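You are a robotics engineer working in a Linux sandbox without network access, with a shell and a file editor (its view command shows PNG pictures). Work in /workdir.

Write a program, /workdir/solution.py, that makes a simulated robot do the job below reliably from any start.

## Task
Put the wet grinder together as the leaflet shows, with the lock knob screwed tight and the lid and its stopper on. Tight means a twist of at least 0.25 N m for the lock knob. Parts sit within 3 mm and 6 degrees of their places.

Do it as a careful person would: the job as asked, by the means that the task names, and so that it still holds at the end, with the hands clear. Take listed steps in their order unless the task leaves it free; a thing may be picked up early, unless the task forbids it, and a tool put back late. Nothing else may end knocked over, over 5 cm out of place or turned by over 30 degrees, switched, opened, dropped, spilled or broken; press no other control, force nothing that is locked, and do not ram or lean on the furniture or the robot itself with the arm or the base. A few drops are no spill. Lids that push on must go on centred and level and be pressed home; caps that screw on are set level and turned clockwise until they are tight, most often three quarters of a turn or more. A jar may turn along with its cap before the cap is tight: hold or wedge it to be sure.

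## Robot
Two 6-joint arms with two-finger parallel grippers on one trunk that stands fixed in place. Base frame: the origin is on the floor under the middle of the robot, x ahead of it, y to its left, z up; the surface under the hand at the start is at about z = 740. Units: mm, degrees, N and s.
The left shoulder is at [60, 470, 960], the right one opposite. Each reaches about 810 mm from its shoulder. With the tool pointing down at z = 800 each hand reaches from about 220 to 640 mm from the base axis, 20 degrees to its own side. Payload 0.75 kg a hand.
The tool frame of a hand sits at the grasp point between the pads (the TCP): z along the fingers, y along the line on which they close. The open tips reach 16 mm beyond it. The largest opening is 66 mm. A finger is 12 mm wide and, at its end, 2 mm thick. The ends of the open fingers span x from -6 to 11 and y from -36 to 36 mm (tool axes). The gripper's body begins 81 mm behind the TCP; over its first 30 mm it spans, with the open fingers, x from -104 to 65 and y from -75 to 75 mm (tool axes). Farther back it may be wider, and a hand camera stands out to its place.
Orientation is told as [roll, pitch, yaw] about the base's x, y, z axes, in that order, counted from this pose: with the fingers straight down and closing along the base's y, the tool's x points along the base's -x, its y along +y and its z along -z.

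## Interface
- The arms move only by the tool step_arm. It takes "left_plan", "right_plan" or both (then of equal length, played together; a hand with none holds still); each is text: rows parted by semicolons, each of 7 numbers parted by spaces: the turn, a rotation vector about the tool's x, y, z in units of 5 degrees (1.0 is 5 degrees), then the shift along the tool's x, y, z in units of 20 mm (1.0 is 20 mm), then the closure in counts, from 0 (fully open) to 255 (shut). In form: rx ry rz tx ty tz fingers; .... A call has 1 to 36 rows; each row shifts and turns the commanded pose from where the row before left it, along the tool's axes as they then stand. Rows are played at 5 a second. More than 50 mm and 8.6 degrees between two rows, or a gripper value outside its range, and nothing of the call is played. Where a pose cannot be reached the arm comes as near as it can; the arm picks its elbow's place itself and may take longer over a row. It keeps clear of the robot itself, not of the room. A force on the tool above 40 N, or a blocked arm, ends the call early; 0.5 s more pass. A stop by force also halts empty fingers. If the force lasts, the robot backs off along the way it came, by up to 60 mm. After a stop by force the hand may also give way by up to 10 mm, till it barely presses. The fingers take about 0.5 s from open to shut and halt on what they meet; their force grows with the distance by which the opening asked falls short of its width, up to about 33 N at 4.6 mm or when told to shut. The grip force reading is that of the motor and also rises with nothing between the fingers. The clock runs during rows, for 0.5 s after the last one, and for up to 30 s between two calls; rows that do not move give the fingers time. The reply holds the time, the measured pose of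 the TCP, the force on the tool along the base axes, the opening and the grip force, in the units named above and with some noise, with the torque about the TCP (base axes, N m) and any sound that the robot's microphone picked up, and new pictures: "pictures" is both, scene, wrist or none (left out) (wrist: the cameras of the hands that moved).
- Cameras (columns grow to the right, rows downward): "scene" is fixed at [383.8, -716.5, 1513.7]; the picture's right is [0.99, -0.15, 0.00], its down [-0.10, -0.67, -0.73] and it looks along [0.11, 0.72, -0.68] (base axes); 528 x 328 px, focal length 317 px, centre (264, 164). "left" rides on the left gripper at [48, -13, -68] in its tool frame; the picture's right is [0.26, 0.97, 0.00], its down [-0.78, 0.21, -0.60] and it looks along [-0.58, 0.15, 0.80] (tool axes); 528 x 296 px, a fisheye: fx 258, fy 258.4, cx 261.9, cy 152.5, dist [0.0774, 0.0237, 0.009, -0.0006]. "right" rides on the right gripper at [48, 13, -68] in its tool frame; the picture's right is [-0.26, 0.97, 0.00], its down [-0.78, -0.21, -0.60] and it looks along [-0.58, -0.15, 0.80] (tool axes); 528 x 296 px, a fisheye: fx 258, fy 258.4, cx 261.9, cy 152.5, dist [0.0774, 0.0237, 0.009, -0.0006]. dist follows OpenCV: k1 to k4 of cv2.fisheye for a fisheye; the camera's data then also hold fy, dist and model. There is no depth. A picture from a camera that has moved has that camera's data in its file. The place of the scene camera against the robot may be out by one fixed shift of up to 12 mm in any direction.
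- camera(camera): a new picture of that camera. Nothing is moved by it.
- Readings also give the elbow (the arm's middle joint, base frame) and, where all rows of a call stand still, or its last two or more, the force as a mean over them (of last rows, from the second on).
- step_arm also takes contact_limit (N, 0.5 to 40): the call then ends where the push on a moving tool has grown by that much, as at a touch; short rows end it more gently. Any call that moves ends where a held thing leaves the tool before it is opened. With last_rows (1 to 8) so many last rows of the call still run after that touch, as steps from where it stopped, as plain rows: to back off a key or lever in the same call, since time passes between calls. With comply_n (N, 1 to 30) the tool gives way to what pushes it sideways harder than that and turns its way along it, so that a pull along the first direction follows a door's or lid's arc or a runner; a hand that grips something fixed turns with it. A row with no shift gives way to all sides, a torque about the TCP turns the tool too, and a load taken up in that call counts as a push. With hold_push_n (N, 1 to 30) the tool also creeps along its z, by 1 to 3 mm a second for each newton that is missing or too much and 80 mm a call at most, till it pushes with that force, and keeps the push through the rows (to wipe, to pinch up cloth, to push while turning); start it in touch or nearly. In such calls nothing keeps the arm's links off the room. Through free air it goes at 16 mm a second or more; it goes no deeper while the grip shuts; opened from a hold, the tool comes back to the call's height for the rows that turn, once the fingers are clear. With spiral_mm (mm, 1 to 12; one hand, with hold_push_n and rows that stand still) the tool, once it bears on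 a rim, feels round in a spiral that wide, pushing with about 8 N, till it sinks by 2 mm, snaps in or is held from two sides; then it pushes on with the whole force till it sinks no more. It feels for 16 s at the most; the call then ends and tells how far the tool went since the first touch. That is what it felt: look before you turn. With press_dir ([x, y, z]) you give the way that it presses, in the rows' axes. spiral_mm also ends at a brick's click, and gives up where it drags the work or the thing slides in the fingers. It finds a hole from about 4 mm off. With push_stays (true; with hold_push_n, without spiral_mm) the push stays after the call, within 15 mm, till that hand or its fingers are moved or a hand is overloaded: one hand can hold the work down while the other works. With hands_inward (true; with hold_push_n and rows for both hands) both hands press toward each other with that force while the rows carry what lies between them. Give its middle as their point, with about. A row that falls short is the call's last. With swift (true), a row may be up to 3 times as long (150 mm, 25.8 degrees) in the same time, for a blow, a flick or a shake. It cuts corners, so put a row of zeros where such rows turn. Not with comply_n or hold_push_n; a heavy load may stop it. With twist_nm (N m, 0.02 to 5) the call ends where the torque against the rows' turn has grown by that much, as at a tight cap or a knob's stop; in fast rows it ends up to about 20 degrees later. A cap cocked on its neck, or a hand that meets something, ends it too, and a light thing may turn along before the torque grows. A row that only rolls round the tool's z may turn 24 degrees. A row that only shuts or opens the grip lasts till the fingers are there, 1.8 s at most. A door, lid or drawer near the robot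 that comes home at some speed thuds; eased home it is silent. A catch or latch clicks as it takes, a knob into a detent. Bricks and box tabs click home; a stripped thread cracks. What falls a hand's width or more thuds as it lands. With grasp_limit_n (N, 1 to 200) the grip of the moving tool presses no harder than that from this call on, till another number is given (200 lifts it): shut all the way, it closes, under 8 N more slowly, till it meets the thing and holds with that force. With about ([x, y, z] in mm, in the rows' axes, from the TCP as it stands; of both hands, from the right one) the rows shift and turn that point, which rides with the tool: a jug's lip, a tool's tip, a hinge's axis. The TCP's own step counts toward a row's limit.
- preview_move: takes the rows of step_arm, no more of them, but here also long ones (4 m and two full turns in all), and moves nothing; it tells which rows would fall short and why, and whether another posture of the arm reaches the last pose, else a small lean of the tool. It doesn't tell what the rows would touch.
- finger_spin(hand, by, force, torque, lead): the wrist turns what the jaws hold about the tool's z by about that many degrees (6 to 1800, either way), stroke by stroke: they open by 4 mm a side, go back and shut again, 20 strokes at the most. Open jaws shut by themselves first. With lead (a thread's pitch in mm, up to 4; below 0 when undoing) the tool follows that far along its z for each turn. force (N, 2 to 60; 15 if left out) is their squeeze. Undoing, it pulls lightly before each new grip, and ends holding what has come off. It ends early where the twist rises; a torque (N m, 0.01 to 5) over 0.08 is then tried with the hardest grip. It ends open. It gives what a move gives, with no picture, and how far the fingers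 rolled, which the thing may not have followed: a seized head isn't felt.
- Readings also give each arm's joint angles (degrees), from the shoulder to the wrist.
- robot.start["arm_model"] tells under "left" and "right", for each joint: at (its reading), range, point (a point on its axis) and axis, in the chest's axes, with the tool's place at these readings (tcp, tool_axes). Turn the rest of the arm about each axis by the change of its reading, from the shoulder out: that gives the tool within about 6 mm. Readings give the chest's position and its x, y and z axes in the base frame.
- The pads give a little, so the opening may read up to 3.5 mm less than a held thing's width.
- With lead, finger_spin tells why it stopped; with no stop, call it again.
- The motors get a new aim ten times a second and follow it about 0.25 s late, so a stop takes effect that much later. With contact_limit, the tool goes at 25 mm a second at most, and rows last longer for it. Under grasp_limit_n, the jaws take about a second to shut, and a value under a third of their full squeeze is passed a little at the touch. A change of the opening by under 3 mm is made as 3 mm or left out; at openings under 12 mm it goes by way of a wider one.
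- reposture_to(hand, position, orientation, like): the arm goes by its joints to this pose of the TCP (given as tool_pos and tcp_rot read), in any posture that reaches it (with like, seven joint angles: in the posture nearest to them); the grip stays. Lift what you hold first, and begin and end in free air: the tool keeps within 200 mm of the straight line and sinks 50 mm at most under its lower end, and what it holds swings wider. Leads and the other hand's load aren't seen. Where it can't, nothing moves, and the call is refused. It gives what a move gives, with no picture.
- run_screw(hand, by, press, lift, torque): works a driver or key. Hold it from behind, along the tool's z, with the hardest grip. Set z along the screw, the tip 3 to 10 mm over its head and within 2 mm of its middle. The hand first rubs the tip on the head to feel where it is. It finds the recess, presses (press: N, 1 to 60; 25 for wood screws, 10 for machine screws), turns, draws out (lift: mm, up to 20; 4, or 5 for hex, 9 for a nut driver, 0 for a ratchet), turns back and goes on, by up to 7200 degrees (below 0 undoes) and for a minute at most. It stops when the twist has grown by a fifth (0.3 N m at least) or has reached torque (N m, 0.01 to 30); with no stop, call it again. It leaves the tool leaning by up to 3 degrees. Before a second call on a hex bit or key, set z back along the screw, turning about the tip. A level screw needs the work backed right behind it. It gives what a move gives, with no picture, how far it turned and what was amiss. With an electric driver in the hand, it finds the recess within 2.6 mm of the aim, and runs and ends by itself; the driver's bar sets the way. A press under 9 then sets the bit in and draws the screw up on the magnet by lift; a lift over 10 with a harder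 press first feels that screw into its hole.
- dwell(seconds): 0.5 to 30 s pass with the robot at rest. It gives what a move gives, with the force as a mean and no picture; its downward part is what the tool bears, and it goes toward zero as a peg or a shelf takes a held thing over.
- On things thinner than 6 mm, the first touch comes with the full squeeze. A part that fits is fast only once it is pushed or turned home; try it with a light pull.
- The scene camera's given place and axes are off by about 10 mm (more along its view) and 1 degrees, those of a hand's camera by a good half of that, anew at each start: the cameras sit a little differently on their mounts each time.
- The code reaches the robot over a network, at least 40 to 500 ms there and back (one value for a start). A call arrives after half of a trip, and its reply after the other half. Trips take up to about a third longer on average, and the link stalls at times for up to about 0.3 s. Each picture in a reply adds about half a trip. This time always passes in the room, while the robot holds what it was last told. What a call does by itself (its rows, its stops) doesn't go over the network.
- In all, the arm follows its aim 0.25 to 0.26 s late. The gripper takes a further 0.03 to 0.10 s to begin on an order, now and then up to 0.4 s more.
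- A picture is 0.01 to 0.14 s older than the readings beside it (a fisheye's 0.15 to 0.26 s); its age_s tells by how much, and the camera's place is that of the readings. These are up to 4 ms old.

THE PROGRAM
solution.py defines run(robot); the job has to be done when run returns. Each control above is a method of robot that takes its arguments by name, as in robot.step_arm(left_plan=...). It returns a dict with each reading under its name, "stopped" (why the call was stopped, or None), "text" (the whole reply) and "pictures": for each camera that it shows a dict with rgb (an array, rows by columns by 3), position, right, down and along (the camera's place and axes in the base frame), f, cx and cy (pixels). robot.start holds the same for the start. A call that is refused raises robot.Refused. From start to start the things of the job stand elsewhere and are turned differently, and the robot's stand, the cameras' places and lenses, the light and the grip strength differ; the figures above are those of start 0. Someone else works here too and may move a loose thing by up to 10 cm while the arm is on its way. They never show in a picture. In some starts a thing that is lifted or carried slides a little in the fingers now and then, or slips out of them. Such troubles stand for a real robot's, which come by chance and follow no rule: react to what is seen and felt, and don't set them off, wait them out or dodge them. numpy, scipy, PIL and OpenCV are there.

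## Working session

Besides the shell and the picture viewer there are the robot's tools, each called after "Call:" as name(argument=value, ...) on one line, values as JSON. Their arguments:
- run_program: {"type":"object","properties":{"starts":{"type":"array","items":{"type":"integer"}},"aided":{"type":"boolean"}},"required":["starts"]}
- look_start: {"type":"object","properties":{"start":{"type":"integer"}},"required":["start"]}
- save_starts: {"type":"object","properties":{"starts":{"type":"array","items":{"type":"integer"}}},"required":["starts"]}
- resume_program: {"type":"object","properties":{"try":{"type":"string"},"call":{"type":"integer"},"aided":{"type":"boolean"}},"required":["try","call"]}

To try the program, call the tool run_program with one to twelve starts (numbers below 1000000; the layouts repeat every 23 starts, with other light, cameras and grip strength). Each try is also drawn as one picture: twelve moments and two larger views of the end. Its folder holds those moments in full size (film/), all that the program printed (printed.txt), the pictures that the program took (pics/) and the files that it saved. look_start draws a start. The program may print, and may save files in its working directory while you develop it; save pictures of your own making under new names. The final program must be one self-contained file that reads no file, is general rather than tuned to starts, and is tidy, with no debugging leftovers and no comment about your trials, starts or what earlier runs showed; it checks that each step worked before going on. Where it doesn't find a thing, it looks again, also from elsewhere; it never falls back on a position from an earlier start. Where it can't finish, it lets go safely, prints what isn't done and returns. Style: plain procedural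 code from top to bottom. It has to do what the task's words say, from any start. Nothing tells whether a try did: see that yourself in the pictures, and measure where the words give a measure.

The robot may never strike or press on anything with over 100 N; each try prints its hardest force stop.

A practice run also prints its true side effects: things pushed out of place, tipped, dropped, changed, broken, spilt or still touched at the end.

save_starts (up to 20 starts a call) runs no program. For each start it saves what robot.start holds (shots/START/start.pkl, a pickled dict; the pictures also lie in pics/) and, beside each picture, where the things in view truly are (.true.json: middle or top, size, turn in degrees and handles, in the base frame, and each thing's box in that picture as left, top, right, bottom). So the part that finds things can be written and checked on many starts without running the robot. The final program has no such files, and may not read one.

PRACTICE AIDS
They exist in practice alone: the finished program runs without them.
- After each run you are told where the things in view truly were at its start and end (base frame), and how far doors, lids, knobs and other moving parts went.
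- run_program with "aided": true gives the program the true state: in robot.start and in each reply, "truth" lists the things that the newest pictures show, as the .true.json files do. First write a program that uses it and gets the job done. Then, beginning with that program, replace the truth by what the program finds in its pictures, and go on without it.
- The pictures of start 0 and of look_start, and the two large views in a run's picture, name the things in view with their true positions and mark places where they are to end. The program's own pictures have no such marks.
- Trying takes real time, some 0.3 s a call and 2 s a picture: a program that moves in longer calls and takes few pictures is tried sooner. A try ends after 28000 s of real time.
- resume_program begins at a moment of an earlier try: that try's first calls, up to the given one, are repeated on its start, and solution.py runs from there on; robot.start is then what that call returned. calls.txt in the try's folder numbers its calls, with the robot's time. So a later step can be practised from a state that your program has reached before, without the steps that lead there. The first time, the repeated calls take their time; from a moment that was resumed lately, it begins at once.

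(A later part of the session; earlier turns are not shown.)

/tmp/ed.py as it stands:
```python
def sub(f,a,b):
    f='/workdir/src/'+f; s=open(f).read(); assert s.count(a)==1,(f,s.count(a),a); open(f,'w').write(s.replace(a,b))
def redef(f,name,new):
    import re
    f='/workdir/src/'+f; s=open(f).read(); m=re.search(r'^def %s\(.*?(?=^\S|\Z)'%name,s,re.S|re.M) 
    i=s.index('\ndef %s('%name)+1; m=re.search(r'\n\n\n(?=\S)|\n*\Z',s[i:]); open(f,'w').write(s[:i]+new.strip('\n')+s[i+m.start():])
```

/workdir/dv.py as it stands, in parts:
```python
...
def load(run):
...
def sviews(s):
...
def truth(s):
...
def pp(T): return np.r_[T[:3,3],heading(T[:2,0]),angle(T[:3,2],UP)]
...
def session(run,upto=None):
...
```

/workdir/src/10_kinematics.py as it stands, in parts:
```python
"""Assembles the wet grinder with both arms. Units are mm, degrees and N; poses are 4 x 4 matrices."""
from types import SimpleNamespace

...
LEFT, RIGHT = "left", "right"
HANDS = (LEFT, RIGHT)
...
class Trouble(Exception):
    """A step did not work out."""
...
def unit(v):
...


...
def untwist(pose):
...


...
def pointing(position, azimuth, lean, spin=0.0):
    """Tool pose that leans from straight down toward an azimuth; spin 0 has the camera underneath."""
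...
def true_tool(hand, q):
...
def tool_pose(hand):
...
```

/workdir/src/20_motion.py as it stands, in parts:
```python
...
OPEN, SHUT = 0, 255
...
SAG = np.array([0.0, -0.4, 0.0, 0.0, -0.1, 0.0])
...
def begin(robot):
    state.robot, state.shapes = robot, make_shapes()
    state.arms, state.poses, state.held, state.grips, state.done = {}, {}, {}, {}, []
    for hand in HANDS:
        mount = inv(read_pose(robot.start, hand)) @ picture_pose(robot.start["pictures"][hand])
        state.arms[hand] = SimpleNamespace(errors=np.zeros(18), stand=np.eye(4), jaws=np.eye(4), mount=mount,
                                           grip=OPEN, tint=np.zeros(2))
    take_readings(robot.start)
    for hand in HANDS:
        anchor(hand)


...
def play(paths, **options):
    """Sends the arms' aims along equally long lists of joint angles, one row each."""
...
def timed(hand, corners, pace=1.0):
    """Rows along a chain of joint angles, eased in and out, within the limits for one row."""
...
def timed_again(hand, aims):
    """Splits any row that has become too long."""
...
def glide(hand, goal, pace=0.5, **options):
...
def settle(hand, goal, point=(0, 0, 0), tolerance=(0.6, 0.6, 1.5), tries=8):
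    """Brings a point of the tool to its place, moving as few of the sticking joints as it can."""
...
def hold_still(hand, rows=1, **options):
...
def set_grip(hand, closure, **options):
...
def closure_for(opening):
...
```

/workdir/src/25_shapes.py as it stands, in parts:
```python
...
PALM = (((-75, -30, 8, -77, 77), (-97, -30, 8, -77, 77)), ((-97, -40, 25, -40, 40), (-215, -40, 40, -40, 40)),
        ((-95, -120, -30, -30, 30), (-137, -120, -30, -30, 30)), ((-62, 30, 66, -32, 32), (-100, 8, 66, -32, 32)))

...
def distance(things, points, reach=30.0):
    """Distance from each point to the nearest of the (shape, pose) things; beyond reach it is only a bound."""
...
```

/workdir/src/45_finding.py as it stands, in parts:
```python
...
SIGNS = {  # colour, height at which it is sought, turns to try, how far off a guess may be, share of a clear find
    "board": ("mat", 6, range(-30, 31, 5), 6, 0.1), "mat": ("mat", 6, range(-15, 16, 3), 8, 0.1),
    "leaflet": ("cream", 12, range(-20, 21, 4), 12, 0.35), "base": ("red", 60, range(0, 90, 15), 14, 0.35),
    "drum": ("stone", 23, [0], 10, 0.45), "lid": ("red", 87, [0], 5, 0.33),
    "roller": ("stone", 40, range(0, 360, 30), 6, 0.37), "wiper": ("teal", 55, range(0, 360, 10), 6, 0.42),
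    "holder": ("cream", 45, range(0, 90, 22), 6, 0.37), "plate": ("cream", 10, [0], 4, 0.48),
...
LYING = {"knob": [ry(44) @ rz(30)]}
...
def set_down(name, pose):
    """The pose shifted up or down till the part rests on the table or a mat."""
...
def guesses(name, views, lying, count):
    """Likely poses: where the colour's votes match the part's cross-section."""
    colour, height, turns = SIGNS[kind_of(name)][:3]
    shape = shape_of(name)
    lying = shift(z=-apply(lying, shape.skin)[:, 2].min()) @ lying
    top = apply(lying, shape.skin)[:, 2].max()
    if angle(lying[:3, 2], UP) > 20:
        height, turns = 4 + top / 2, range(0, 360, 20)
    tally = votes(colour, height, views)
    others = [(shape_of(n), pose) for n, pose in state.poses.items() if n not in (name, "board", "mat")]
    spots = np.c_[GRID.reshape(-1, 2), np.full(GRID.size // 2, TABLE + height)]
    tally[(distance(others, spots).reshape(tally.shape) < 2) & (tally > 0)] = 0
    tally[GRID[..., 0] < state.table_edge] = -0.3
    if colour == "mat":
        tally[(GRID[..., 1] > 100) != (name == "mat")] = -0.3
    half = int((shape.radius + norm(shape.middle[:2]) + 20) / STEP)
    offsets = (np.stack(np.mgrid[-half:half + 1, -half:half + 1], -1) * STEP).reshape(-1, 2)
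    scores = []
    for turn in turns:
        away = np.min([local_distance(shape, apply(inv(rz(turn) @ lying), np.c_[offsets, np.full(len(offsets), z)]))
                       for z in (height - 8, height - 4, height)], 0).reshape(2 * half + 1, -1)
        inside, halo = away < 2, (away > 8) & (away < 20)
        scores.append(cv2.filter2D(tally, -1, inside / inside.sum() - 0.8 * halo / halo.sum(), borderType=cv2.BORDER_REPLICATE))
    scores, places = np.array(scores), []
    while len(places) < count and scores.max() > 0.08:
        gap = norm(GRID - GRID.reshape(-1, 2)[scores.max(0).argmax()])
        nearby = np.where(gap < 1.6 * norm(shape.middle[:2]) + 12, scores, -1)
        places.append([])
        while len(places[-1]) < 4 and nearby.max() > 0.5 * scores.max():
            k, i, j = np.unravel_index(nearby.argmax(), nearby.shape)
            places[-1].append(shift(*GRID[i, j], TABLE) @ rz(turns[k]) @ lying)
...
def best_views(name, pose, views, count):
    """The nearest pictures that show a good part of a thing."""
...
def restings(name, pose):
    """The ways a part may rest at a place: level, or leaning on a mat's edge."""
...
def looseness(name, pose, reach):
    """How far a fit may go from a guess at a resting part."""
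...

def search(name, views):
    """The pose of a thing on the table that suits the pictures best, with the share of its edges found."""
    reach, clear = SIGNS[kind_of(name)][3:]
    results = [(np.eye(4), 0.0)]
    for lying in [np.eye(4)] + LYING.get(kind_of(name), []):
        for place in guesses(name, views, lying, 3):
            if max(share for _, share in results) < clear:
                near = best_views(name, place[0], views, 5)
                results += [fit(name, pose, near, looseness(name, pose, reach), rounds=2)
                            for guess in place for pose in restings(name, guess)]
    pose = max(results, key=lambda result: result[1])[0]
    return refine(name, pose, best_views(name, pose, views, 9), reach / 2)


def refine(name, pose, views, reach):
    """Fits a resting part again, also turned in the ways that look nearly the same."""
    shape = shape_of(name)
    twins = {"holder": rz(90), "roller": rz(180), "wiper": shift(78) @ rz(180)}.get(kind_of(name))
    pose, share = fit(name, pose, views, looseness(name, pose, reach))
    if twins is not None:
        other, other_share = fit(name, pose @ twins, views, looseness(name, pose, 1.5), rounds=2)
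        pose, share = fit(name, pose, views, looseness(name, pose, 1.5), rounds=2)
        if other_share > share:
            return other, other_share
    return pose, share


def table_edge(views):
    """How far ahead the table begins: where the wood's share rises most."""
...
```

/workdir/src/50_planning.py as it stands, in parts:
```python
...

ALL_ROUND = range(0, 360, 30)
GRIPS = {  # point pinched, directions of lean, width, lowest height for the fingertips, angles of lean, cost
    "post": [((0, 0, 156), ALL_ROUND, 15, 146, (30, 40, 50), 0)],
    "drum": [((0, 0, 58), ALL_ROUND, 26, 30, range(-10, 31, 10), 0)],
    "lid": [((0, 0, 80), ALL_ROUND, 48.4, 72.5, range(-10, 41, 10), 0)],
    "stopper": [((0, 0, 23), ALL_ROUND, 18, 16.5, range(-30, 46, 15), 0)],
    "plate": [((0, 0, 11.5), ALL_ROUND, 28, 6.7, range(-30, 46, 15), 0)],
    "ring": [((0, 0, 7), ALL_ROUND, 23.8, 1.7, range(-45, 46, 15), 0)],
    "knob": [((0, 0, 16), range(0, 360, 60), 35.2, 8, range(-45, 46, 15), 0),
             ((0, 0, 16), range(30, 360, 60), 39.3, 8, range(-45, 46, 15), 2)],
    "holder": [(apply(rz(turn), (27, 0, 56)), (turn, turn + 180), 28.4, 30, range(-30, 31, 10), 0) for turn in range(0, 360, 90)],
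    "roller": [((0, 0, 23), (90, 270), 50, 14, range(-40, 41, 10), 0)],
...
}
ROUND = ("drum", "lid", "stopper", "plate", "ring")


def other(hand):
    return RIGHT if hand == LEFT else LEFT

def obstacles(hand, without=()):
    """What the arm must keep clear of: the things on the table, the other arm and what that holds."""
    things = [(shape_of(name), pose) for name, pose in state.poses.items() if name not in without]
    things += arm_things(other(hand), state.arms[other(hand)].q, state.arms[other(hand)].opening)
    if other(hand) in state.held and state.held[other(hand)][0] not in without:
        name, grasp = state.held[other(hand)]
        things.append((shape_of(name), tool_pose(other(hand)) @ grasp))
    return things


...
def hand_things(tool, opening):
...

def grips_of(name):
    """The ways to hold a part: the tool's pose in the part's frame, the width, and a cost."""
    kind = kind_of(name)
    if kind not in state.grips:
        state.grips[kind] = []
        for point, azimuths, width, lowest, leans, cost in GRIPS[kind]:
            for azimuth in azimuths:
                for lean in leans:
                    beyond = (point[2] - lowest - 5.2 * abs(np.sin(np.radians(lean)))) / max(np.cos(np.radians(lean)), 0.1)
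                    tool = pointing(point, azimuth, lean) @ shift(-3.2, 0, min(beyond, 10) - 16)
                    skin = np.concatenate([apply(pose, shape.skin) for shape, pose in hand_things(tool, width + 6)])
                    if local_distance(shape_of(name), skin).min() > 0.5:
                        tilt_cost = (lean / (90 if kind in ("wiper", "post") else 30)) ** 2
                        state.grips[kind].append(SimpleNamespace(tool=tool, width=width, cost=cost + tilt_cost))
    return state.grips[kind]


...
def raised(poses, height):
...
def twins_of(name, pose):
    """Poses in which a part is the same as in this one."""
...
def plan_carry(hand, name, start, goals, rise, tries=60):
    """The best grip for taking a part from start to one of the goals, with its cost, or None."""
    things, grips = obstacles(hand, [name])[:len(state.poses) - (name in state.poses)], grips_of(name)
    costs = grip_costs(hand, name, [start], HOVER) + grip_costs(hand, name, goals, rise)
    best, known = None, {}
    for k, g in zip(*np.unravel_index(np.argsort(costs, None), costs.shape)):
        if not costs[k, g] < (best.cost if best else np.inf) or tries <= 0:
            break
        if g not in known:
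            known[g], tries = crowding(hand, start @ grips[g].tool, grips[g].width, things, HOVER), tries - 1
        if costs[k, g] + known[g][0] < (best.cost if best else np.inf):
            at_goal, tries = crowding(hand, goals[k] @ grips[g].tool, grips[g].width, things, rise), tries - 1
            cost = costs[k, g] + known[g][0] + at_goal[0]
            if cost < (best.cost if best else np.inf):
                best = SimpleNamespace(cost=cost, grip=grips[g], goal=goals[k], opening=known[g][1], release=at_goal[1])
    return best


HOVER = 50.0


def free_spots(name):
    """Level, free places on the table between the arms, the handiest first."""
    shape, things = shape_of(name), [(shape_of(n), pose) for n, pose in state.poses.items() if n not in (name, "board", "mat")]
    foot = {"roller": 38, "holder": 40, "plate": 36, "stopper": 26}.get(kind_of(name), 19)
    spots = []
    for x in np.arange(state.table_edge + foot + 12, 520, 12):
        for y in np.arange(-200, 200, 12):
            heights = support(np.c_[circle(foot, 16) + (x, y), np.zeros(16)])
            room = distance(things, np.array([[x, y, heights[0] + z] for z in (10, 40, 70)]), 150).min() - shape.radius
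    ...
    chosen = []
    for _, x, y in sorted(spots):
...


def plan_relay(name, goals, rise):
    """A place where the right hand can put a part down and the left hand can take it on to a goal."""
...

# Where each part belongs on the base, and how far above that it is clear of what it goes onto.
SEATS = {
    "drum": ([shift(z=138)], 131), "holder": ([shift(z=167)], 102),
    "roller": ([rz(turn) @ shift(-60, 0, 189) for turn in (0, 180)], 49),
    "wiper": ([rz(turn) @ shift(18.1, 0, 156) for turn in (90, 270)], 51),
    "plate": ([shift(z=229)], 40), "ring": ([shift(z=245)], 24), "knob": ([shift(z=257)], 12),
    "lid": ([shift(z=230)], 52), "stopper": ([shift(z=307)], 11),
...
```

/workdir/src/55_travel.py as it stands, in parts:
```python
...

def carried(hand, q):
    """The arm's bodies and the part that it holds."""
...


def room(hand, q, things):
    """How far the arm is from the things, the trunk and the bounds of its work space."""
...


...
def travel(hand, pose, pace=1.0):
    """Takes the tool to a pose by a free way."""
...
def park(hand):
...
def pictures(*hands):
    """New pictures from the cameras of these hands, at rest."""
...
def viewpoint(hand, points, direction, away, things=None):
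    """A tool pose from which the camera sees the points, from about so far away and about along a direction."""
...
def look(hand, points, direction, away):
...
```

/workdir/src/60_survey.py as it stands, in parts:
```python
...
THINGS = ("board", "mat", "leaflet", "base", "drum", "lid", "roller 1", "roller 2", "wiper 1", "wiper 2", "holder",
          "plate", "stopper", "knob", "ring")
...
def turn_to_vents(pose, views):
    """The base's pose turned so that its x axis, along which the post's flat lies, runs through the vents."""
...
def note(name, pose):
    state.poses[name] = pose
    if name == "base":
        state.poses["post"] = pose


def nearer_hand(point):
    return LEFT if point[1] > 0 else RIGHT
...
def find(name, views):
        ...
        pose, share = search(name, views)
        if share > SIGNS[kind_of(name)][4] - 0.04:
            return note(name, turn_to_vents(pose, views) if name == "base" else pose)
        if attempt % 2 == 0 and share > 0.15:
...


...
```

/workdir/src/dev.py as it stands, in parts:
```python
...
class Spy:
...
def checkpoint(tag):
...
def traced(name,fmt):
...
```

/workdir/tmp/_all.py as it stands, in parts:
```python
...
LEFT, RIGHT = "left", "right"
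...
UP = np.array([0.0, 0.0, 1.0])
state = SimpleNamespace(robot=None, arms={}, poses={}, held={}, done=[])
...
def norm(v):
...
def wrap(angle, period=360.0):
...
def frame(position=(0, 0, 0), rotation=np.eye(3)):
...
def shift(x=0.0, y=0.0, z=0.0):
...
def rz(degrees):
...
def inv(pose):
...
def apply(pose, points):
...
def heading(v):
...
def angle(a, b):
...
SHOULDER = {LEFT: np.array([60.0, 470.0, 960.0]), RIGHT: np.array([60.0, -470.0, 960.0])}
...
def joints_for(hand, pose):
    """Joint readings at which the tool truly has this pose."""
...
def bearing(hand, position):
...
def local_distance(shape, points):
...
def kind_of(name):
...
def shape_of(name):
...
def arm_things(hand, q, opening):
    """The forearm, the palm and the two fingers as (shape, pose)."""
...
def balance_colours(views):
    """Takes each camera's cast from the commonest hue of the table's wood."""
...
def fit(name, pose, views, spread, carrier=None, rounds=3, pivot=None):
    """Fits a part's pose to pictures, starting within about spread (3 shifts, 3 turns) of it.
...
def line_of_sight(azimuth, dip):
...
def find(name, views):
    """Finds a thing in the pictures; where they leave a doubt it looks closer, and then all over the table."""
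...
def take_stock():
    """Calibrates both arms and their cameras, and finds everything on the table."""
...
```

View /workdir/tmp/a.png

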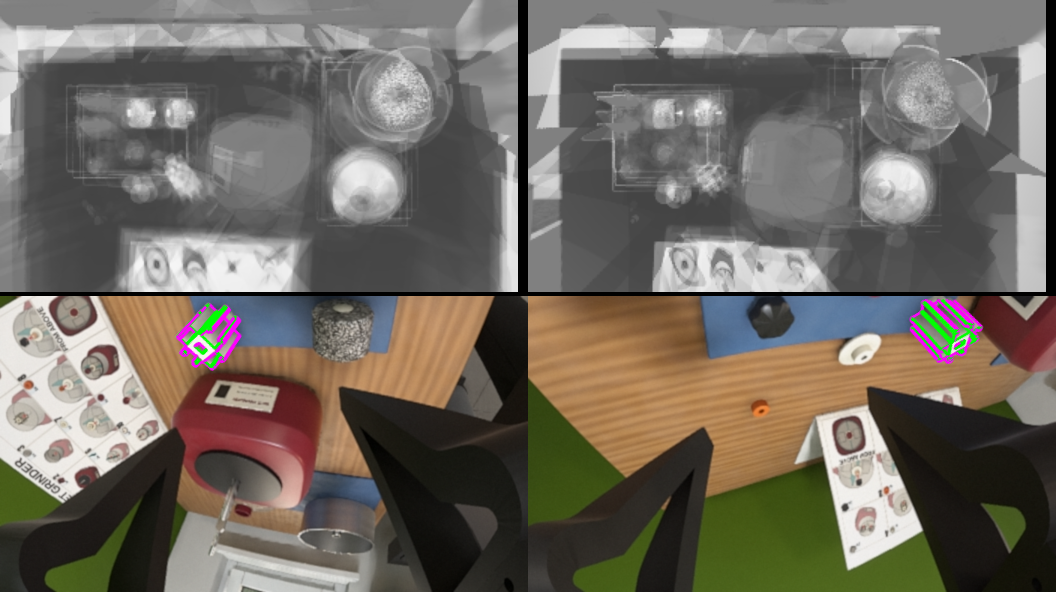

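```bash
cd /workdir && python3 - <<'E'
exec(open('/tmp/ed.py').read())
sub('45_finding.py','"base": ("red", 60, range(0, 90, 15), 14, 0.35)','"base": ("red", 126, range(0, 90, 15), 10, 0.37)')
sub('45_finding.py','''    half = int(''','''    elif "leaflet" in state.poses:
        tally[apply(inv(state.poses["leaflet"]), spots)[:, 0].reshape(tally.shape) > -10] *= 0.3
    half = int(''')
sub('45_finding.py','''        inside, halo = away < 2, (away > 8) & (away < 20)
''','''        platter = (norm(offsets).reshape(away.shape) < 78) & (name == "base")
        inside, halo = (away < 2) & ~platter, (away > 8) & (away < 20) | platter
''')
redef('45_finding.py','search','''
def search(name, views):
    """The pose of a thing on the table that suits the pictures best, with the share of its edges found."""
    reach, clear = SIGNS[kind_of(name)][3:]
    places = [place for lying in [np.eye(4)] + LYING.get(kind_of(name), []) for place in guesses(name, views, lying, 3)]
    best = (np.eye(4), 0.0)
    for widening in (1, 2):
        for place in places:
            if best[1] < clear:
                near = best_views(name, place[0], views, 5)
                results = [fit(name, pose, near, looseness(name, pose, widening * reach), rounds=2)
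                           for guess in place for pose in restings(name, guess)]
                pose, share = max(results, key=lambda result: result[1])
                if share > 0.6 * best[1]:
                    best = max(best, refine(name, pose, best_views(name, pose, views, 9), reach / 2), key=lambda result: result[1])
    return best
''')
redef('45_finding.py','refine','''
def refine(name, pose, views, reach):
    """Fits a resting part again, also turned in the ways that look nearly the same."""
    pose, share = fit(name, pose, views, looseness(name, pose, reach))
    if name == "holder" and share < SIGNS[name][4]:
        pose = max((fit(name, pose @ rz(turn), views[:5], looseness(name, pose, 5)) for turn in (0, 22, 45, 68)), key=lambda result: result[1])[0]
    twin = {"holder": rz(90), "roller": rz(180), "wiper": shift(78) @ rz(180)}.get(kind_of(name))
    if twin is None:
        return pose, share
    return max((fit(name, pose @ turn, views, looseness(name, pose, 1.5), rounds=2) for turn in (np.eye(4), twin)), key=lambda result: result[1])
''')
sub('60_survey.py','''    if name == "base":
        state.poses["post"] = pose
''','''    if name == "base":
        state.poses["post"] = pose
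    if name == "leaflet":
        state.poses["leaflet 2"], state.poses["leaflet 3"] = pose @ shift(y=-200), pose @ shift(y=200)
''')
E
cat > /tmp/t_find.py <<'E'
exec(open('/workdir/dv.py').read())
TN={'base':'grinder base','drum':'grinder drum','holder':'roller holder','roller':'stone roller','wiper':'batter wiper','plate':'pressure plate','ring':'buffer ring','lid':'grinder lid','stopper':'lid stopper','knob':'lock knob'}
for s in map(int,sys.argv[1:]):
    if glob.glob('runs/012_start%d'%s): V=session('012_start%d'%s)[1][:26]; balance_colours(V); state.poses={}
    else: V=sviews(s)
    T=truth(s); t0=time.time(); o=[]; state.table_edge=table_edge(V)
    for n in THINGS:
        P,q=search(n,V); note(n,turn_to_vents(P,V) if n=='base' else P)
        c=apply(P,shape_of(n).middle); e=''
        tt=T.get(TN.get(kind_of(n)))
        if tt:
            t=min(tt,key=lambda t:norm(np.array(t['centre'])[:2]-c[:2])); d=norm((c-t['centre'])[:2])
            dy=wrap(heading(P[:2,0])-t['yaw']+(180 if kind_of(n)=='roller' else 0),{'base':90,'holder':180,'roller':360,'wiper':360,'knob':60,'board':90}.get(kind_of(n),1))
            dt=angle(P[:3,2],UP)-t['tilt']*(kind_of(n)!='roller')
            e='%.0f/%.0f/%.0f!'%(d,dy,dt) if d>14 or abs(dy)>3 or abs(dt)>3 else ''
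        if e or q<SIGNS[kind_of(n)][4] or n=='base': o.append('%s %.2f %s'%(n[:3],q,e))
    print(s,'%.0fs'%(time.time()-t0),state.table_edge,'|'.join(o),flush=True)
    pickle.dump((state.poses,state.table_edge),open(f'tmp/poses_{s}.pkl','wb'))
E
export OMP_NUM_THREADS=1; python3 /tmp/t_find.py 0 1 2 3 4 5 6 7 8 9 10 > /tmp/o1 & python3 /tmp/t_find.py 11 12 13 14 15 16 17 18 19 20 21 > /tmp/o2; wait; cat /tmp/o1 /tmp/o2
```

```text
0 22s 232.0 bas 0.53 
1 24s 240.0 bas 0.55 
2 25s 184.0 bas 0.54 
3 22s 240.0 bas 0.57 |rin 0.39 
4 23s 240.0 bas 0.54 
5 21s 236.0 bas 0.52 
6 31s 180.0 bas 0.48 |rol 0.33 
7 26s 244.0 bas 0.40 
8 24s 240.0 bas 0.55 |rin 0.31 
9 25s 236.0 bas 0.51 
10 24s 244.0 bas 0.48 
11 23s 236.0 bas 0.44 
12 26s 232.0 bas 0.49 
13 29s 240.0 bas 0.31 56/-1/0!
14 25s 240.0 bas 0.54 
15 35s 240.0 bas 0.55 |kno 0.31 6/14/1!
16 29s 240.0 bas 0.25 70/-1/0!
17 30s 236.0 bas 0.34 
18 30s 228.0 bas 0.35 92/-0/0!
19 24s 236.0 bas 0.51 
20 23s 236.0 bas 0.42 
21 22s 152.0 bas 0.52 
```

```bash
cd /workdir && python3 - <<'E'
exec(open('/tmp/ed.py').read())
s=open('src/50_planning.py').read()
i=s.index('# Where each part belongs'); seats=s[i:]; s=s[:i].rstrip('\n')+'\n\n\n'
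s=s.replace('HOVER = 50.0\n\n\n','').replace('ROUND = ("drum", "lid", "stopper", "plate", "ring")\n','ROUND = ("drum", "lid", "stopper", "plate", "ring")\nHOVER = 50.0\n\n'+seats)
s=s.replace('ALL_ROUND = range(0, 360, 30)','ALL_ROUND = range(0, 360, 20)')
s=s.replace('''16.5, range(-30, 46, 15), 0)''','''16.5, range(-30, 51, 10), 0)''').replace('6.7, range(-30, 46, 15)','6.7, range(-30, 51, 10)').replace('1.7, range(-45, 46, 15)','1.7, range(-40, 61, 10)')
s=s.replace('35.2, 8, range(-45, 46, 15)','35.2, 8, range(-50, 61, 10)').replace('39.3, 8, range(-45, 46, 15)','39.3, 8, range(-50, 61, 10)').replace('28.4, 30, range(-30, 31, 10)','28.4, 30, range(-40, 51, 10)')
open('src/50_planning.py','w').write(s)
sub('25_shapes.py','((-62, 30, 66, -32, 32), (-100, 8, 66, -32, 32))','((-66, 30, 65, -32, 32), (-100, 8, 65, -32, 32))')
sub('60_survey.py','''        if share > SIGNS[kind_of(name)][4] - 0.04:
            return''','''        if share > SIGNS[kind_of(name)][4] - 0.04 * (attempt + 1):
            return''')
open('src/50_planning.py','a').write('''def plan_drag():
    """How far to draw the base toward the left arm, which cannot reach over the post from above where it stands."""
    base, shape = state.poses["base"], shape_of("base")
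    outline = apply(base, np.r_[shape.skin, shape.skin[shape.skin[:, 2] < 14] * (1, 1, 0.3)])
    things = [(shape_of(name), pose) for name, pose in state.poses.items() if name not in ("base", "post")]
    free, choices = distance(things, outline).min(), []
    for slant in range(-40, 21, 5):
        for length in range(0, 240, 6):
            step = -length * line_of_sight(bearing(LEFT, base[:3, 3]) - slant, 0)
            if distance(things, outline + step).min() < min(9, free - 0.5) or base[0, 3] + step[0] < state.table_edge + 140:
                break
            far = norm((base[:3, 3] + step - SHOULDER[LEFT])[:2])
            choices.append(((max(0, far - 490) / 15) ** 2 + (slant / 20) ** 2 + length / 40, step))
    return min(choices, key=lambda choice: choice[0], default=(0, np.zeros(3)))[1]


''')
E
cat > /tmp/t_plan.py <<'E'
exec(open('/workdir/dv.py').read())
def desc(h,T): 
    return '%s lean %.0f q %s'%(T[:3,3].round(),angle(T[:3,2],-UP),joints_for(h,T).round().astype(int))
for s in map(int,sys.argv[1:]):
    if glob.glob('runs/012_start%d'%s): session('012_start%d'%s)
    else: sviews(s)
    state.poses,state.table_edge=pickle.load(open(f'tmp/poses_{s}.pkl','rb')); P=state.poses
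    st=plan_drag(); B=P['base']; d0=norm((B[:3,3]-SHOULDER[LEFT])[:2]); sl=wrap(heading(-st)-bearing(LEFT,B[:3,3])); note('base',frame(st)@B); B=P['base']
    print('S',s,'d %.0f->%.0f drag %.0f slant %.0f'%(d0,norm((B[:3,3]-SHOULDER[LEFT])[:2]),norm(st),sl),end=' ')
    t0=time.time()
    for n in ('drum','holder','roller 1','roller 2','plate','ring','knob','lid','stopper'):
        seats,rise=SEATS[kind_of(n)]; seat=B@seats[n.endswith('2')]
        if kind_of(n)=='roller': goals=twins_of(n,raised(seat,26)); rise-=26
        else: goals=twins_of(n,seat)
        if n in('drum','lid'): p=plan_carry(LEFT,n,P[n],goals,rise+15); q=p
        else: p=plan_relay(n,goals,rise+15); q=p and p.second
        if not p: print(' ',n[:3],'NONE',end='')
        elif len(sys.argv)<4: print('\n  ',n,'cost %.1f %.1f'%(p.cost,q.cost),pp(p.goal).round(),p.opening,p.release,q.opening,q.release,desc(LEFT,q.goal@q.grip.tool),end='')
        else: print(' ',n[:3],'%.0f/%.0f'%(p.cost,q.cost),end='')
        P[n]=seat
    print(' %.0fs'%(time.time()-t0))
E
export OMP_NUM_THREADS=1; python3 /tmp/t_plan.py 0 1 2 3 4 5 6 7 8 9 10 > /tmp/o1 & python3 /tmp/t_plan.py 11 12 13 14 15 16 17 18 19 20 21 > /tmp/o2; wait; cat /tmp/o1 /tmp/o2
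```

```text
S 0 d 580->496 drag 84 slant 0   dru 1/1  hol 3/0  rol 0/1  rol 0/0  pla 1/0  rin 6/0  kno 1/1  lid 1/1  sto 0/0 4s
S 1 d 593->499 drag 96 slant 10   dru 1/1  hol 4/1  rol 0/1  rol 0/0  pla 3/0  rin 11/0  kno 1/1  lid 1/1  sto 0/0 5s
S 2 d 552->499 drag 54 slant 10   dru 1/1  hol 2/0  rol 0/0  rol 0/0  pla 1/1  rin 1/0  kno 1/1  lid 1/1  sto 0/0 5s
S 3 d 563->498 drag 66 slant 10   dru 1/1  hol 8/1  rol 0/0  rol 0/0  pla 3/0  rin 1/0  kno 1/0  lid 1/1  sto 0/0 4s
S 4 d 588->499 drag 96 slant 20   dru 1/1  hol 6/0  rol 0/0  rol 0/0  pla 1/0  rin 5/0  kno 0/1  lid 1/1  sto 0/0 4s
S 5 d 583->493 drag 90 slant 0   dru 1/1  hol 2/1  rol 0/0  rol 0/0  pla 1/0  rin 1/0  kno 0/0  lid 1/1  sto 0/0 3s
S 6 d 555->495 drag 60 slant 0   dru 1/1  hol 3/0  rol 0/0  rol 0/0  pla 0/0  rin 0/0  kno 0/0  lid 1/1  sto 0/0 4s
S 7 d 574->499 drag 84 slant 25   dru 1/1  hol 3/0  rol 0/0  rol 0/0  pla 1/0  rin 1/0  kno 1/0  lid 1/1  sto 1/1 5s
S 8 d 588->498 drag 90 slant 5   dru 1/1  hol NONE  rol 0/1  rol 0/0  pla 0/0  rin 1/0  kno 5/0  lid 1/1  sto 0/0 3s
S 9 d 562->491 drag 72 slant 10   dru 1/1  hol 6/0  rol 0/0  rol 0/0  pla 0/0  rin 0/0  kno 0/1  lid 0/0  sto 0/0 4s
S 10 d 563->491 drag 72 slant 0   dru 1/1  hol 0/1  rol 0/0  rol 0/0  pla 3/1  rin 5/0  kno 3/1  lid 1/1  sto 1/0 3s
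S 11 d 591->496 drag 96 slant 5   dru 1/1  hol 0/1  rol 0/0  rol 0/0  pla 3/0  rin 5/1  kno 1/1  lid 1/1  sto 0/0 4s
S 12 d 590->495 drag 96 slant 5   dru 1/1  hol 4/1  rol 0/1  rol 0/1  pla 2/1  rin 1/0  kno 1/1  lid 1/1  sto 1/1 4s
S 13 d 610->499 drag 120 slant 20   dru 1/1  hol 1/0  rol 0/1  rol 0/1  pla 6/1  rin 0/0  kno 2/1  lid 2/2  sto 0/0 4s
S 14 d 540->492 drag 48 slant 0   dru 1/1  hol 0/1  rol 0/0  rol 0/1  pla 1/1  rin 5/0  kno 2/1  lid 1/1  sto 1/0 4s
S 15 d 569->491 drag 78 slant 0   dru 1/1  hol 1/0  rol 0/1  rol 0/0  pla 9/0  rin 5/1  kno 12/0  lid 0/0  sto 0/0 4s
S 16 d 641->500 drag 186 slant 35   dru 1/1  hol 0/1  rol 0/1  rol 0/1  pla 3/1  rin 3/2  kno 0/3  lid 1/1  sto 0/1 5s
S 17 d 577->491 drag 90 slant 15   dru 1/1  hol 1/0  rol 0/1  rol 0/0  pla 0/0  rin 5/1  kno 0/0  lid 0/0  sto 0/0 3s
S 18 d 669->491 drag 186 slant 15   dru 1/1  hol 0/0  rol 0/0  rol 0/1  pla 5/0  rin 0/0  kno 1/0  lid 0/0  sto 0/0 5s
S 19 d 567->495 drag 72 slant 0   dru 1/1  hol 5/0  rol 0/0  rol 0/0  pla 1/0  rin 3/1  kno 0/0  lid 1/1  sto 1/0 4s
S 20 d 605->492 drag 114 slant 5   dru 1/1  hol 4/0  rol 0/1  rol 0/0  pla 0/0  rin 3/0  kno 1/1  lid 0/0  sto 0/0 3s
S 21 d 541->512 drag 30 slant 10   dru 1/1  hol 0/1  rol 0/1  rol 0/0  pla 0/0  rin 1/0  kno 1/0  lid 1/1  sto 0/1 4s
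```

```bash
cd /workdir && python3 - <<'E'
exec(open('/tmp/ed.py').read())
redef('50_planning.py','grips_of','''
def grips_of(name):
    """The ways to hold a part: the tool's pose in the part's frame before and after closing, the width, and a cost."""
    kind = kind_of(name)
    if kind not in state.grips:
        state.grips[kind] = []
        for point, azimuths, width, lowest, leans, cost in GRIPS[kind]:
            for azimuth, lean, skew in product(azimuths, leans, (0, -15, 15) if kind == "holder" else (0,)):
                beyond = (point[2] - lowest - 5.2 * abs(np.sin(np.radians(lean)))) / max(np.cos(np.radians(lean)), 0.1)
                tool, closed = (pointing(point, azimuth + turn, lean) @ shift(-3.2, 0, min(beyond, 5 if skew else 10) - 16) for turn in (skew, 0))
                skin = np.concatenate([apply(pose, shape.skin) for shape, pose in hand_things(tool, width + 6 + abs(skew) / 3)])
                if local_distance(shape_of(name), skin).min() > 0.5:
                    extra = (lean / (90 if kind in ("wiper", "post") else 30)) ** 2 + abs(skew) / 2
                    state.grips[kind].append(SimpleNamespace(tool=tool, closed=closed, width=width, cost=cost + extra))
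    return state.grips[kind]
''')
sub('10_kinematics.py','from types import','from itertools import product\nfrom types import')
E
cat > src/65_handling.py <<'E'
# ---------------------------------------------------------------- picking up and putting down

def holder_of(name):
    return next((hand for hand, (held, _) in state.held.items() if held == name), None)


def move(hand, goal, pace=0.5):
    """A straight move that is not meant to touch anything."""
    reply = glide(hand, goal, pace)
    if reply["stopped"]:
        raise Trouble("the %s arm was stopped: %s" % (hand, reply["stopped"]))


def confirm(hand, name):
    """Fits a resting part to a new picture; if it is not where it was, its place is forgotten."""
    pose, share = fit(name, state.poses[name], pictures(hand), looseness(name, state.poses[name], 4))
    if share < 0.55 * SIGNS[kind_of(name)][4]:
        state.lost[name] = state.poses.pop(name)[:3, 3]
        raise Trouble("the %s is not where it was" % name)
    note(name, pose)


def measure_grasp(hand, views):
    """Fits the held part's pose in the hand."""
    name, grasp = state.held[hand]
    grasp, share = fit(name, grasp, views, (3, 1, 3, 2, 5, 2), hand, pivot=inv(grasp)[:3, 3])
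    state.held[hand] = name, grasp
    return share


def close_on(hand, name, grip):
    """Shuts the fingers and checks by their opening that they have the part."""
    set_grip(hand, SHUT, grasp_limit_n=10 if name == "ring" else 200)
    hold_still(hand, 4)
    if not -5 < state.arms[hand].opening - grip.width < 4:
        set_grip(hand, closure_for(grip.width + 14))
        raise Trouble("the %s hand did not get hold of the %s" % (hand, name))


def pick_up(hand, name, plan):
    set_grip(hand, OPEN)
    travel(hand, raised(state.poses[name] @ plan.grip.tool, HOVER))
    confirm(hand, name)
    state.arms[hand].grip = closure_for(plan.opening)
    move(hand, raised(state.poses[name] @ plan.grip.tool, 20))
    confirm(hand, name)
    goal = state.poses[name] @ plan.grip.tool
    settle(hand, raised(goal, 20), tolerance=(1.5, 1.5, 5), tries=3)
    move(hand, raised(goal, 1), 0.3)
    settle(hand, goal, tolerance=(1.2, 1.2, 1), tries=4)
    close_on(hand, name, plan.grip)
    slip = inv(goal) @ tool_pose(hand)
    state.held[hand] = name, shift(-slip[0, 3], 0, -slip[2, 3]) @ inv(plan.grip.closed)
    del state.poses[name]
    move(hand, raised(tool_pose(hand), HOVER), 0.3)
    measure_grasp(hand, pictures(hand))


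def let_go(hand, opening, rise):
    """Opens the fingers and raises them off the part."""
    name, grasp = state.held.pop(hand)
    state.poses[name] = tool_pose(hand) @ grasp
    set_grip(hand, closure_for(opening))
    state.arms[hand].sag = SAG.copy()
    move(hand, raised(tool_pose(hand), rise), 0.4)


def put_down(hand, place, opening):
    """Stands the held part on the table."""
    name = state.held[hand][0]
    travel(hand, raised(place @ inv(state.held[hand][1]), HOVER))
    measure_grasp(hand, pictures(hand))
    goal = place @ inv(state.held[hand][1])
    move(hand, raised(goal, 8))
    settle(hand, raised(goal, 6), tolerance=(3, 3, 2), tries=2)
    move(hand, raised(goal, -2), 0.15)
    let_go(hand, opening, HOVER)
    state.poses[name] = set_down(name, frame(state.poses[name][:3, 3], place[:3, :3]))


def locate_base(spread):
    """Fits the base to pictures from both sides."""
    base, views = state.poses["base"], []
    for hand in HANDS:
        for azimuth in (-25, 35):
            views.append(look(hand, apply(base, [(0, 0, z) for z in (130, 160, 220)]), line_of_sight(bearing(hand, base[:3, 3]) + azimuth, 35), 260))
    pose, share = fit("base", base, views, (spread, spread, 0.7, 0.3, 0.3, spread / 2))
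    if share < 0.3:
        find("base", views)
    else:
        note("base", pose)
    note("base", fit("post", state.poses["base"], views, (1.5, 1.5, 0.7, 0.2, 0.2, 0))[0])


def draw_base(step):
    """Slides the base by its post, low down so that it cannot tip."""
    base, arm = state.poses["base"], state.arms[LEFT]
    turned_base = frame(base[:3, 3]) @ rz(heading(-step))
    plan = plan_carry(LEFT, "post", turned_base, [frame(step) @ turned_base], 10)
    if plan is None:
        raise Trouble("no way to take hold of the post")
    grip = turned_base @ plan.grip.tool
    set_grip(LEFT, OPEN)
    travel(LEFT, grip @ shift(z=-70))
    seen, share = fit("post", base, pictures(LEFT), (4, 4, 0.7, 0.2, 0.2, 0))
    if share < 0.2:
        raise Trouble("the base is not where it was")
    grip = frame(seen[:3, 3] - base[:3, 3]) @ grip
    move(LEFT, grip)
    settle(LEFT, grip, tolerance=(1.5, 1.5, 2), tries=3)
    close_on(LEFT, "post", plan.grip)
    for _ in range(int(norm(step) / 5) + 20):
        gone = (tool_pose(LEFT) - grip)[:3, 3] @ unit(step)
        if gone > norm(step) - 3:
            break
        change = joints_for(LEFT, frame(unit(step) * min(gone + 12, norm(step))) @ grip) - arm.q
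        if play({LEFT: timed_again(LEFT, np.linspace(arm.aim, arm.aim + 0.8 * change, 3)[1:])})["stopped"]:
            break
    note("base", frame((tool_pose(LEFT) - grip)[:3, 3] * (1, 1, 0)) @ seen)
    play({LEFT: timed(LEFT, [arm.aim, arm.q + SAG], 0.3)})
    set_grip(LEFT, OPEN)
    move(LEFT, tool_pose(LEFT) @ shift(z=-70))


def bring_base_near():
    for attempt in range(4):
        locate_base(6)
        step = plan_drag()
        if norm(step) < 20 or attempt == 3:
            return
        park(RIGHT)
        draw_base(step)


E
sed -i 's/state.arms, state.poses, state.held, state.grips, state.done = {}, {}, {}, {}, \[\]/state.arms, state.poses, state.held, state.lost, state.grips, state.done = {}, {}, {}, {}, {}, []/' src/20_motion.py
python3 - <<'E'
exec(open('/tmp/ed.py').read())
sub('50_planning.py','''    things, grips = obstacles(hand, [name])[:len(state.poses) - (name in state.poses)], grips_of(name)''','''    things, grips = standing([name]), grips_of(name)''')
sub('50_planning.py','''def obstacles(hand, without=()):
    """What the arm must keep clear of: the things on the table, the other arm and what that holds."""
    things = [(shape_of(name), pose) for name, pose in state.poses.items() if name not in without]
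    things += arm_things(other(hand), state.arms[other(hand)].q, state.arms[other(hand)].opening)
    if other(hand) in state.held and state.held[other(hand)][0] not in without:
        name, grasp = state.held[other(hand)]
        things.append((shape_of(name), tool_pose(other(hand)) @ grasp))
    return things
''','''def standing(without=()):
    return [(shape_of(name), pose) for name, pose in state.poses.items() if name not in without]


def carried(hand, q):
    """The arm's bodies and the part that it holds."""
    things = arm_things(hand, q, state.arms[hand].opening)
    if hand in state.held:
        name, grasp = state.held[hand]
        things.append((shape_of(name), true_tool(hand, q) @ grasp))
    return things


def obstacles(hand):
    """What the arm must keep clear of: the things on the table, the other arm and what that holds."""
    return standing() + carried(other(hand), state.arms[other(hand)].q)
''')
s=open('src/55_travel.py').read(); i=s.index('def carried'); j=s.index('def room'); open('src/55_travel.py','w').write(s[:i]+s[j:]+'\n\n')
sub('50_planning.py','''    shape, things = shape_of(name), [(shape_of(n), pose) for n, pose in state.poses.items() if n not in (name, "board", "mat")]''','''    shape, things = shape_of(name), standing((name, "board", "mat"))''')
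sub('50_planning.py','''    things = [(shape_of(name), pose) for name, pose in state.poses.items() if name not in ("base", "post")]
''','''    things = standing(("base", "post"))
''')
sub('45_finding.py','''    others = [(shape_of(n), pose) for n, pose in state.poses.items() if n not in (name, "board", "mat")]
''','''    others = standing((name, "board", "mat"))
''')
sub('50_planning.py','"post": [((0, 0, 156), ALL_ROUND, 15, 146, (30, 40, 50), 0)]','"post": [((0, 0, 156), (-20, 0, 20), 15, 146, (30, 40, 50, 60), 0)]')
E
cat > /tmp/trace.py <<'E'
def tracing():
    traced('search',lambda r,n,v:len(v)!=26 and '%s %s %.2f'%(n,pp(r[0]),r[1]))
    traced('fit',lambda r,n,p,v,s,c=None,**k: sys._getframe(2).f_code.co_name not in ('search','refine','<genexpr>','<listcomp>','find_jaws') and '%s in %s by %s: %.2f d %s'%(n,sys._getframe(2).f_code.co_name,''.join(x.hand[0] for x in v),r[1],np.r_[apply(r[0],shape_of(n).middle)-apply(p,shape_of(n).middle),untwist(r[0]@inv(p))[3:]].round(1)))
    traced('close_on',lambda r,h,n,g:'%s %s opening %.1f'%(h,n,state.arms[h].opening))
    traced('plan_drag',lambda r:'%s from %s'%(r,pp(state.poses['base'])))
    traced('draw_base',lambda r,s:'%s'%pp(state.poses['base']))
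E
cat /tmp/trace.py >> src/dev.py
cat > /tmp/main.py <<'E'
def run(robot):
    begin(Spy(robot)); tracing()
    take_stock()
    checkpoint('stock')
    bring_base_near()
    checkpoint('base')
    park(RIGHT)
    B=state.poses['base']; seats,rise=SEATS['drum']
    plan=plan_carry(LEFT,'drum',state.poses['drum'],twins_of('drum',B@seats[0]),rise+15)
    pick_up(LEFT,'drum',plan)
    checkpoint('drum held')
    travel(LEFT,raised(plan.goal@inv(state.held[LEFT][1]),rise+15))
    travel(RIGHT,viewpoint(RIGHT,apply(B,[(0,0,z) for z in (230,250,270)]),line_of_sight(bearing(RIGHT,B[:3,3]),5),200))
    pictures(LEFT,RIGHT)
    checkpoint('drum over')
E
./build.sh; OMP_NUM_THREADS=1 python3 /tmp/t_plan.py 8 8 8 | head -1
```

```text
1670 solution.py
S 8 d 588->498 drag 90 slant 5   dru 1/1  hol 23/1  rol 0/1  rol 0/0  pla 0/0  rin 1/0  kno 5/0  lid 1/1  sto 0/0 3s
```

Call:
run_program(starts=[0,16,18])

```text
start 0: the program ran to its end; ended at 185 s after 85 calls; force stops 0; side effects: grinder drum is still touched; picture: runs/013_start0/film.png
truly, at the start (base frame, mm): grinder base middle [500.0, 86.0, 875.0], turned -76.0 degrees; grinder drum middle [390.0, 421.0, 795.0], turned 86.0 degrees; roller holder middle [680.0, -166.0, 771.0], turned 92.0 degrees; stone roller middle [419.0, -137.0, 782.0], turned -90.0 degrees; batter wiper middle [390.0, -368.0, 785.0], turned -90.0 degrees; stone roller middle [419.0, -242.0, 782.0], turned -90.0 degrees; batter wiper middle [450.0, -368.0, 785.0], turned -90.0 degrees; pressure plate middle [576.0, -198.0, 756.0], turned 180.0 degrees; buffer ring middle [736.0, -302.0, 746.0], turned -155.0 degrees; grinder lid middle [645.0, 496.0, 792.0], turned 73.0 degrees; lid stopper middle [508.0,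 -305.0, 763.0], turned 90.0 degrees; lock knob middle [643.0, -360.0, 752.0], turned 77.0 degrees; draining board middle [490.0, -260.0, 751.0], turned -90.0 degrees
truly, at the end (base frame, mm): grinder base middle [437.0, 142.0, 875.0], turned -94.0 degrees; grinder drum middle [439.0, 144.0, 1058.0], turned 29.0 degrees; roller holder middle [680.0, -166.0, 771.0], turned 92.0 degrees; stone roller middle [419.0, -137.0, 782.0], turned -90.0 degrees; batter wiper middle [390.0, -368.0, 785.0], turned -90.0 degrees; stone roller middle [419.0, -242.0, 782.0], turned -90.0 degrees; batter wiper middle [450.0, -368.0, 785.0], turned -90.0 degrees; pressure plate middle [576.0, -198.0, 756.0], turned 180.0 degrees; buffer ring middle [736.0, -302.0, 746.0], turned -155.0 degrees; grinder lid middle [645.0, 496.0, 792.0], turned 73.0 degrees; lid stopper middle [508.0, -305.0, 763.0], turned 90.0 degrees; lock knob middle [643.0, -360.0, 752.0], turned 77.0 degrees; draining board middle [490.0, -260.0, 751.0], turned -90.0 degrees; draining board middle [510.0, 414.0, 744.0], turned -94.0 degrees
== stock: call 28 t 56 cpu 31
   [36] fit base in locate_base by llrr: 0.65 d [ 0.4 -0.3 -0.3  0.2 -0.  -0.2]
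   [36] fit post in locate_base by llrr: 0.59 d [ 0.  -0.6  0.  -0.  -0.1 -0. ]
   [36] plan_drag [-67.99  58.96  -0.  ] from [499.2  89.1 739.3 104.    0.1]
   [40] fit post in draw_base by l: 0.67 d [-0.1 -0.1 -0.   0.  -0.   0. ]
   [45] close_on left post opening 14.6
   [59] draw_base [433.  147.  739.2 104.    0.1]
   [67] fit base in locate_base by llrr: 0.41 d [ 2.9 -1.7  0.2  0.1  0.1 -6.8]
   [67] fit post in locate_base by llrr: 0.56 d [ 0.1 -0.5  0.2  0.  -0.   0. ]
   [67] plan_drag [-4.54  3.92 -0.  ] from [436.  145.  739.6  97.2   0.1]
== base: call 67 t 154 cpu 32
   [71] fit drum in confirm by l: 0.59 d [-0.   0.1 -0.   0.1  0.2 -0. ]
   [73] fit drum in confirm by l: 0.50 d [ 0.1  0.4 -0.  -0.1  0.1 -0. ]
   [80] close_on left drum opening 25.1
   [82] fit drum in measure_grasp by l: 0.48 d [ 1.1  0.4  2.6  0.8  2.2 -0. ]
== drum held: call 82 t 176 cpu 33
== drum over: call 85 t 185 cpu 33

start 16: the program ran to its end; ended at 199 s after 88 calls; force stops 0; side effects: grinder drum is still touched; picture: runs/013_start16/film.png
truly, at the start (base frame, mm): grinder base middle [497.0, 77.0, 875.0], turned -4.0 degrees; grinder drum middle [371.0, 434.0, 795.0], turned 3.0 degrees; roller holder middle [592.0, -134.0, 779.0], turned -56.0 degrees; stone roller middle [419.0, -137.0, 782.0], turned -90.0 degrees; batter wiper middle [390.0, -368.0, 785.0], turned -90.0 degrees; stone roller middle [419.0, -242.0, 782.0], turned -90.0 degrees; batter wiper middle [450.0, -368.0, 785.0], turned -90.0 degrees; pressure plate middle [648.0, -232.0, 753.0], turned -11.0 degrees; buffer ring middle [731.0, -365.0, 746.0], turned 110.0 degrees; grinder lid middle [632.0, 353.0, 792.0], turned 90.0 degrees; lid stopper middle [535.0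, -257.0, 763.0], turned -169.0 degrees; lock knob middle [573.0, -367.0, 760.0], turned -91.0 degrees; draining board middle [490.0, -260.0, 751.0], turned -90.0 degrees
truly, at the end (base frame, mm): grinder base middle [384.0, 91.0, 875.0], turned -2.0 degrees; grinder drum middle [381.0, 90.0, 1057.0], turned 11.0 degrees; roller holder middle [592.0, -134.0, 779.0], turned -56.0 degrees; stone roller middle [419.0, -137.0, 782.0], turned -90.0 degrees; batter wiper middle [390.0, -368.0, 785.0], turned -90.0 degrees; stone roller middle [419.0, -242.0, 782.0], turned -90.0 degrees; batter wiper middle [450.0, -368.0, 785.0], turned -90.0 degrees; pressure plate middle [648.0, -232.0, 753.0], turned -11.0 degrees; buffer ring middle [731.0, -365.0, 746.0], turned 110.0 degrees; grinder lid middle [632.0, 353.0, 792.0], turned 90.0 degrees; lid stopper middle [535.0, -257.0, 763.0], turned -169.0 degrees; lock knob middle [573.0, -367.0, 760.0], turned -91.0 degrees; draining board middle [490.0, -260.0, 751.0], turned -90.0 degrees; draining board middle [510.0, 354.0, 744.0], turned -90.0 degrees
== stock: call 28 t 60 cpu 38
   [36] fit base in locate_base by llrr: 0.65 d [ 0.5 -1.  -0.3 -0.1  0.   0.2]
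   [36] fit post in locate_base by llrr: 0.59 d [-0.1  0.1  0.3 -0.  -0.   0. ]
   [36] plan_drag [-119.12   14.53   -0.  ] from [497.1  77.1 739.7  -4.    0. ]
   [40] fit post in draw_base by l: 0.59 d [ 0.2 -0.2  0.4 -0.   0.  -0. ]
   [45] close_on left post opening 14.8
   [63] draw_base [379.1  92.2 740.1  -4.    0.1]
   [71] fit base in locate_base by llrr: 0.69 d [ 5.1 -1.9 -0.6  0.   0.   2.3]
   [71] fit post in locate_base by llrr: 0.56 d [-0.2  0.1  0.1 -0.  -0.  -0. ]
   [71] plan_drag [-3.9   4.56 -0.  ] from [384.1  90.4 739.6  -1.7   0.1]
== base: call 71 t 165 cpu 40
   [75] fit drum in confirm by l: 0.64 d [ 0.5 -0.1 -0.3  0.2  0.2  0. ]
   [77] fit drum in confirm by l: 0.55 d [ 0.2 -0.1 -0.2  0.1  0.2 -0. ]
   [83] close_on left drum opening 25.5
   [85] fit drum in measure_grasp by l: 0.44 d [ 0.7  0.1  3.7  0.2 -2.7  0. ]
== drum held: call 85 t 188 cpu 40
== drum over: call 88 t 198 cpu 41

start 18: the program ran to its end; ended at 222 s after 83 calls; force stops 0; side effects: grinder drum is still touched; picture: runs/013_start18/film.png
truly, at the start (base frame, mm): grinder base middle [496.0, 92.0, 875.0], turned -93.0 degrees; grinder drum middle [386.0, 393.0, 795.0], turned 171.0 degrees; roller holder middle [575.0, -140.0, 779.0], turned -90.0 degrees; stone roller middle [419.0, -137.0, 782.0], turned -90.0 degrees; batter wiper middle [390.0, -368.0, 785.0], turned -90.0 degrees; stone roller middle [419.0, -242.0, 782.0], turned -90.0 degrees; batter wiper middle [450.0, -368.0, 785.0], turned -90.0 degrees; pressure plate middle [694.0, -161.0, 748.0], turned -176.0 degrees; buffer ring middle [591.0, -274.0, 754.0], turned 106.0 degrees; grinder lid middle [646.0, 450.0, 792.0], turned 175.0 degrees; lid stopper middle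 [530.0, -346.0, 763.0], turned -84.0 degrees; lock knob middle [606.0, -373.0, 760.0], turned -76.0 degrees; draining board middle [490.0, -260.0, 751.0], turned -90.0 degrees; draining board middle [515.0, 381.0, 744.0], turned -87.0 degrees
truly, at the end (base frame, mm): grinder base middle [420.0, 112.0, 875.0], turned -97.0 degrees; grinder drum middle [419.0, 110.0, 1056.0], turned 108.0 degrees; roller holder middle [575.0, -140.0, 779.0], turned -90.0 degrees; stone roller middle [419.0, -137.0, 782.0], turned -90.0 degrees; batter wiper middle [390.0, -368.0, 785.0], turned -90.0 degrees; stone roller middle [419.0, -242.0, 782.0], turned -90.0 degrees; batter wiper middle [450.0, -368.0, 785.0], turned -90.0 degrees; pressure plate middle [694.0, -161.0, 748.0], turned -176.0 degrees; buffer ring middle [591.0, -274.0, 754.0], turned 106.0 degrees; grinder lid middle [646.0, 450.0, 792.0], turned 175.0 degrees; lid stopper middle [530.0, -346.0, 763.0], turned -84.0 degrees; lock knob middle [606.0, -373.0, 760.0], turned -76.0 degrees; draining board middle [490.0, -260.0, 751.0], turned -90.0 degrees; draining board middle [514.0, 381.0, 744.0], turned -87.0 degrees
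== stock: call 28 t 72 cpu 29
   [36] fit base in locate_base by llrr: 0.67 d [-0.1 -0.3 -0.3  0.1  0.2  0.8]
   [36] fit post in locate_base by llrr: 0.55 d [-0.1 -0.2  0.1  0.  -0.   0. ]
   [36] plan_drag [-80.75  23.14  -0.  ] from [493.5  93.3 739.6  87.6   0.1]
   [40] fit post in draw_base by l: 0.59 d [ 1.2  0.   0.  -0.   0.   0. ]
   [44] close_on left post opening 14.7
   [58] draw_base [416.4 114.4 739.7  87.6   0.1]
   [66] fit base in locate_base by llrr: 0.62 d [ 1.2 -1.6 -0.2 -0.   0.1 -4. ]
   [66] fit post in locate_base by llrr: 0.53 d [-0.4  0.1  0.3  0.  -0.1  0. ]
   [66] plan_drag [ 0. -0.  0.] from [417.4 113.  739.7  83.6   0.1]
== base: call 66 t 184 cpu 31
   [70] fit drum in confirm by l: 0.62 d [-0.2  0.2 -0.1  0.2  0.2 -0. ]
   [72] fit drum in confirm by l: 0.51 d [-0.7 -0.3 -0.3  0.1 -0.2  0. ]
   [78] close_on left drum opening 25.3
   [80] fit drum in measure_grasp by l: 0.48 d [-0.5  0.2  7.   0.3 -1.3 -0. ]
== drum held: call 80 t 211 cpu 31
== drum over: call 83 t 222 cpu 32
```

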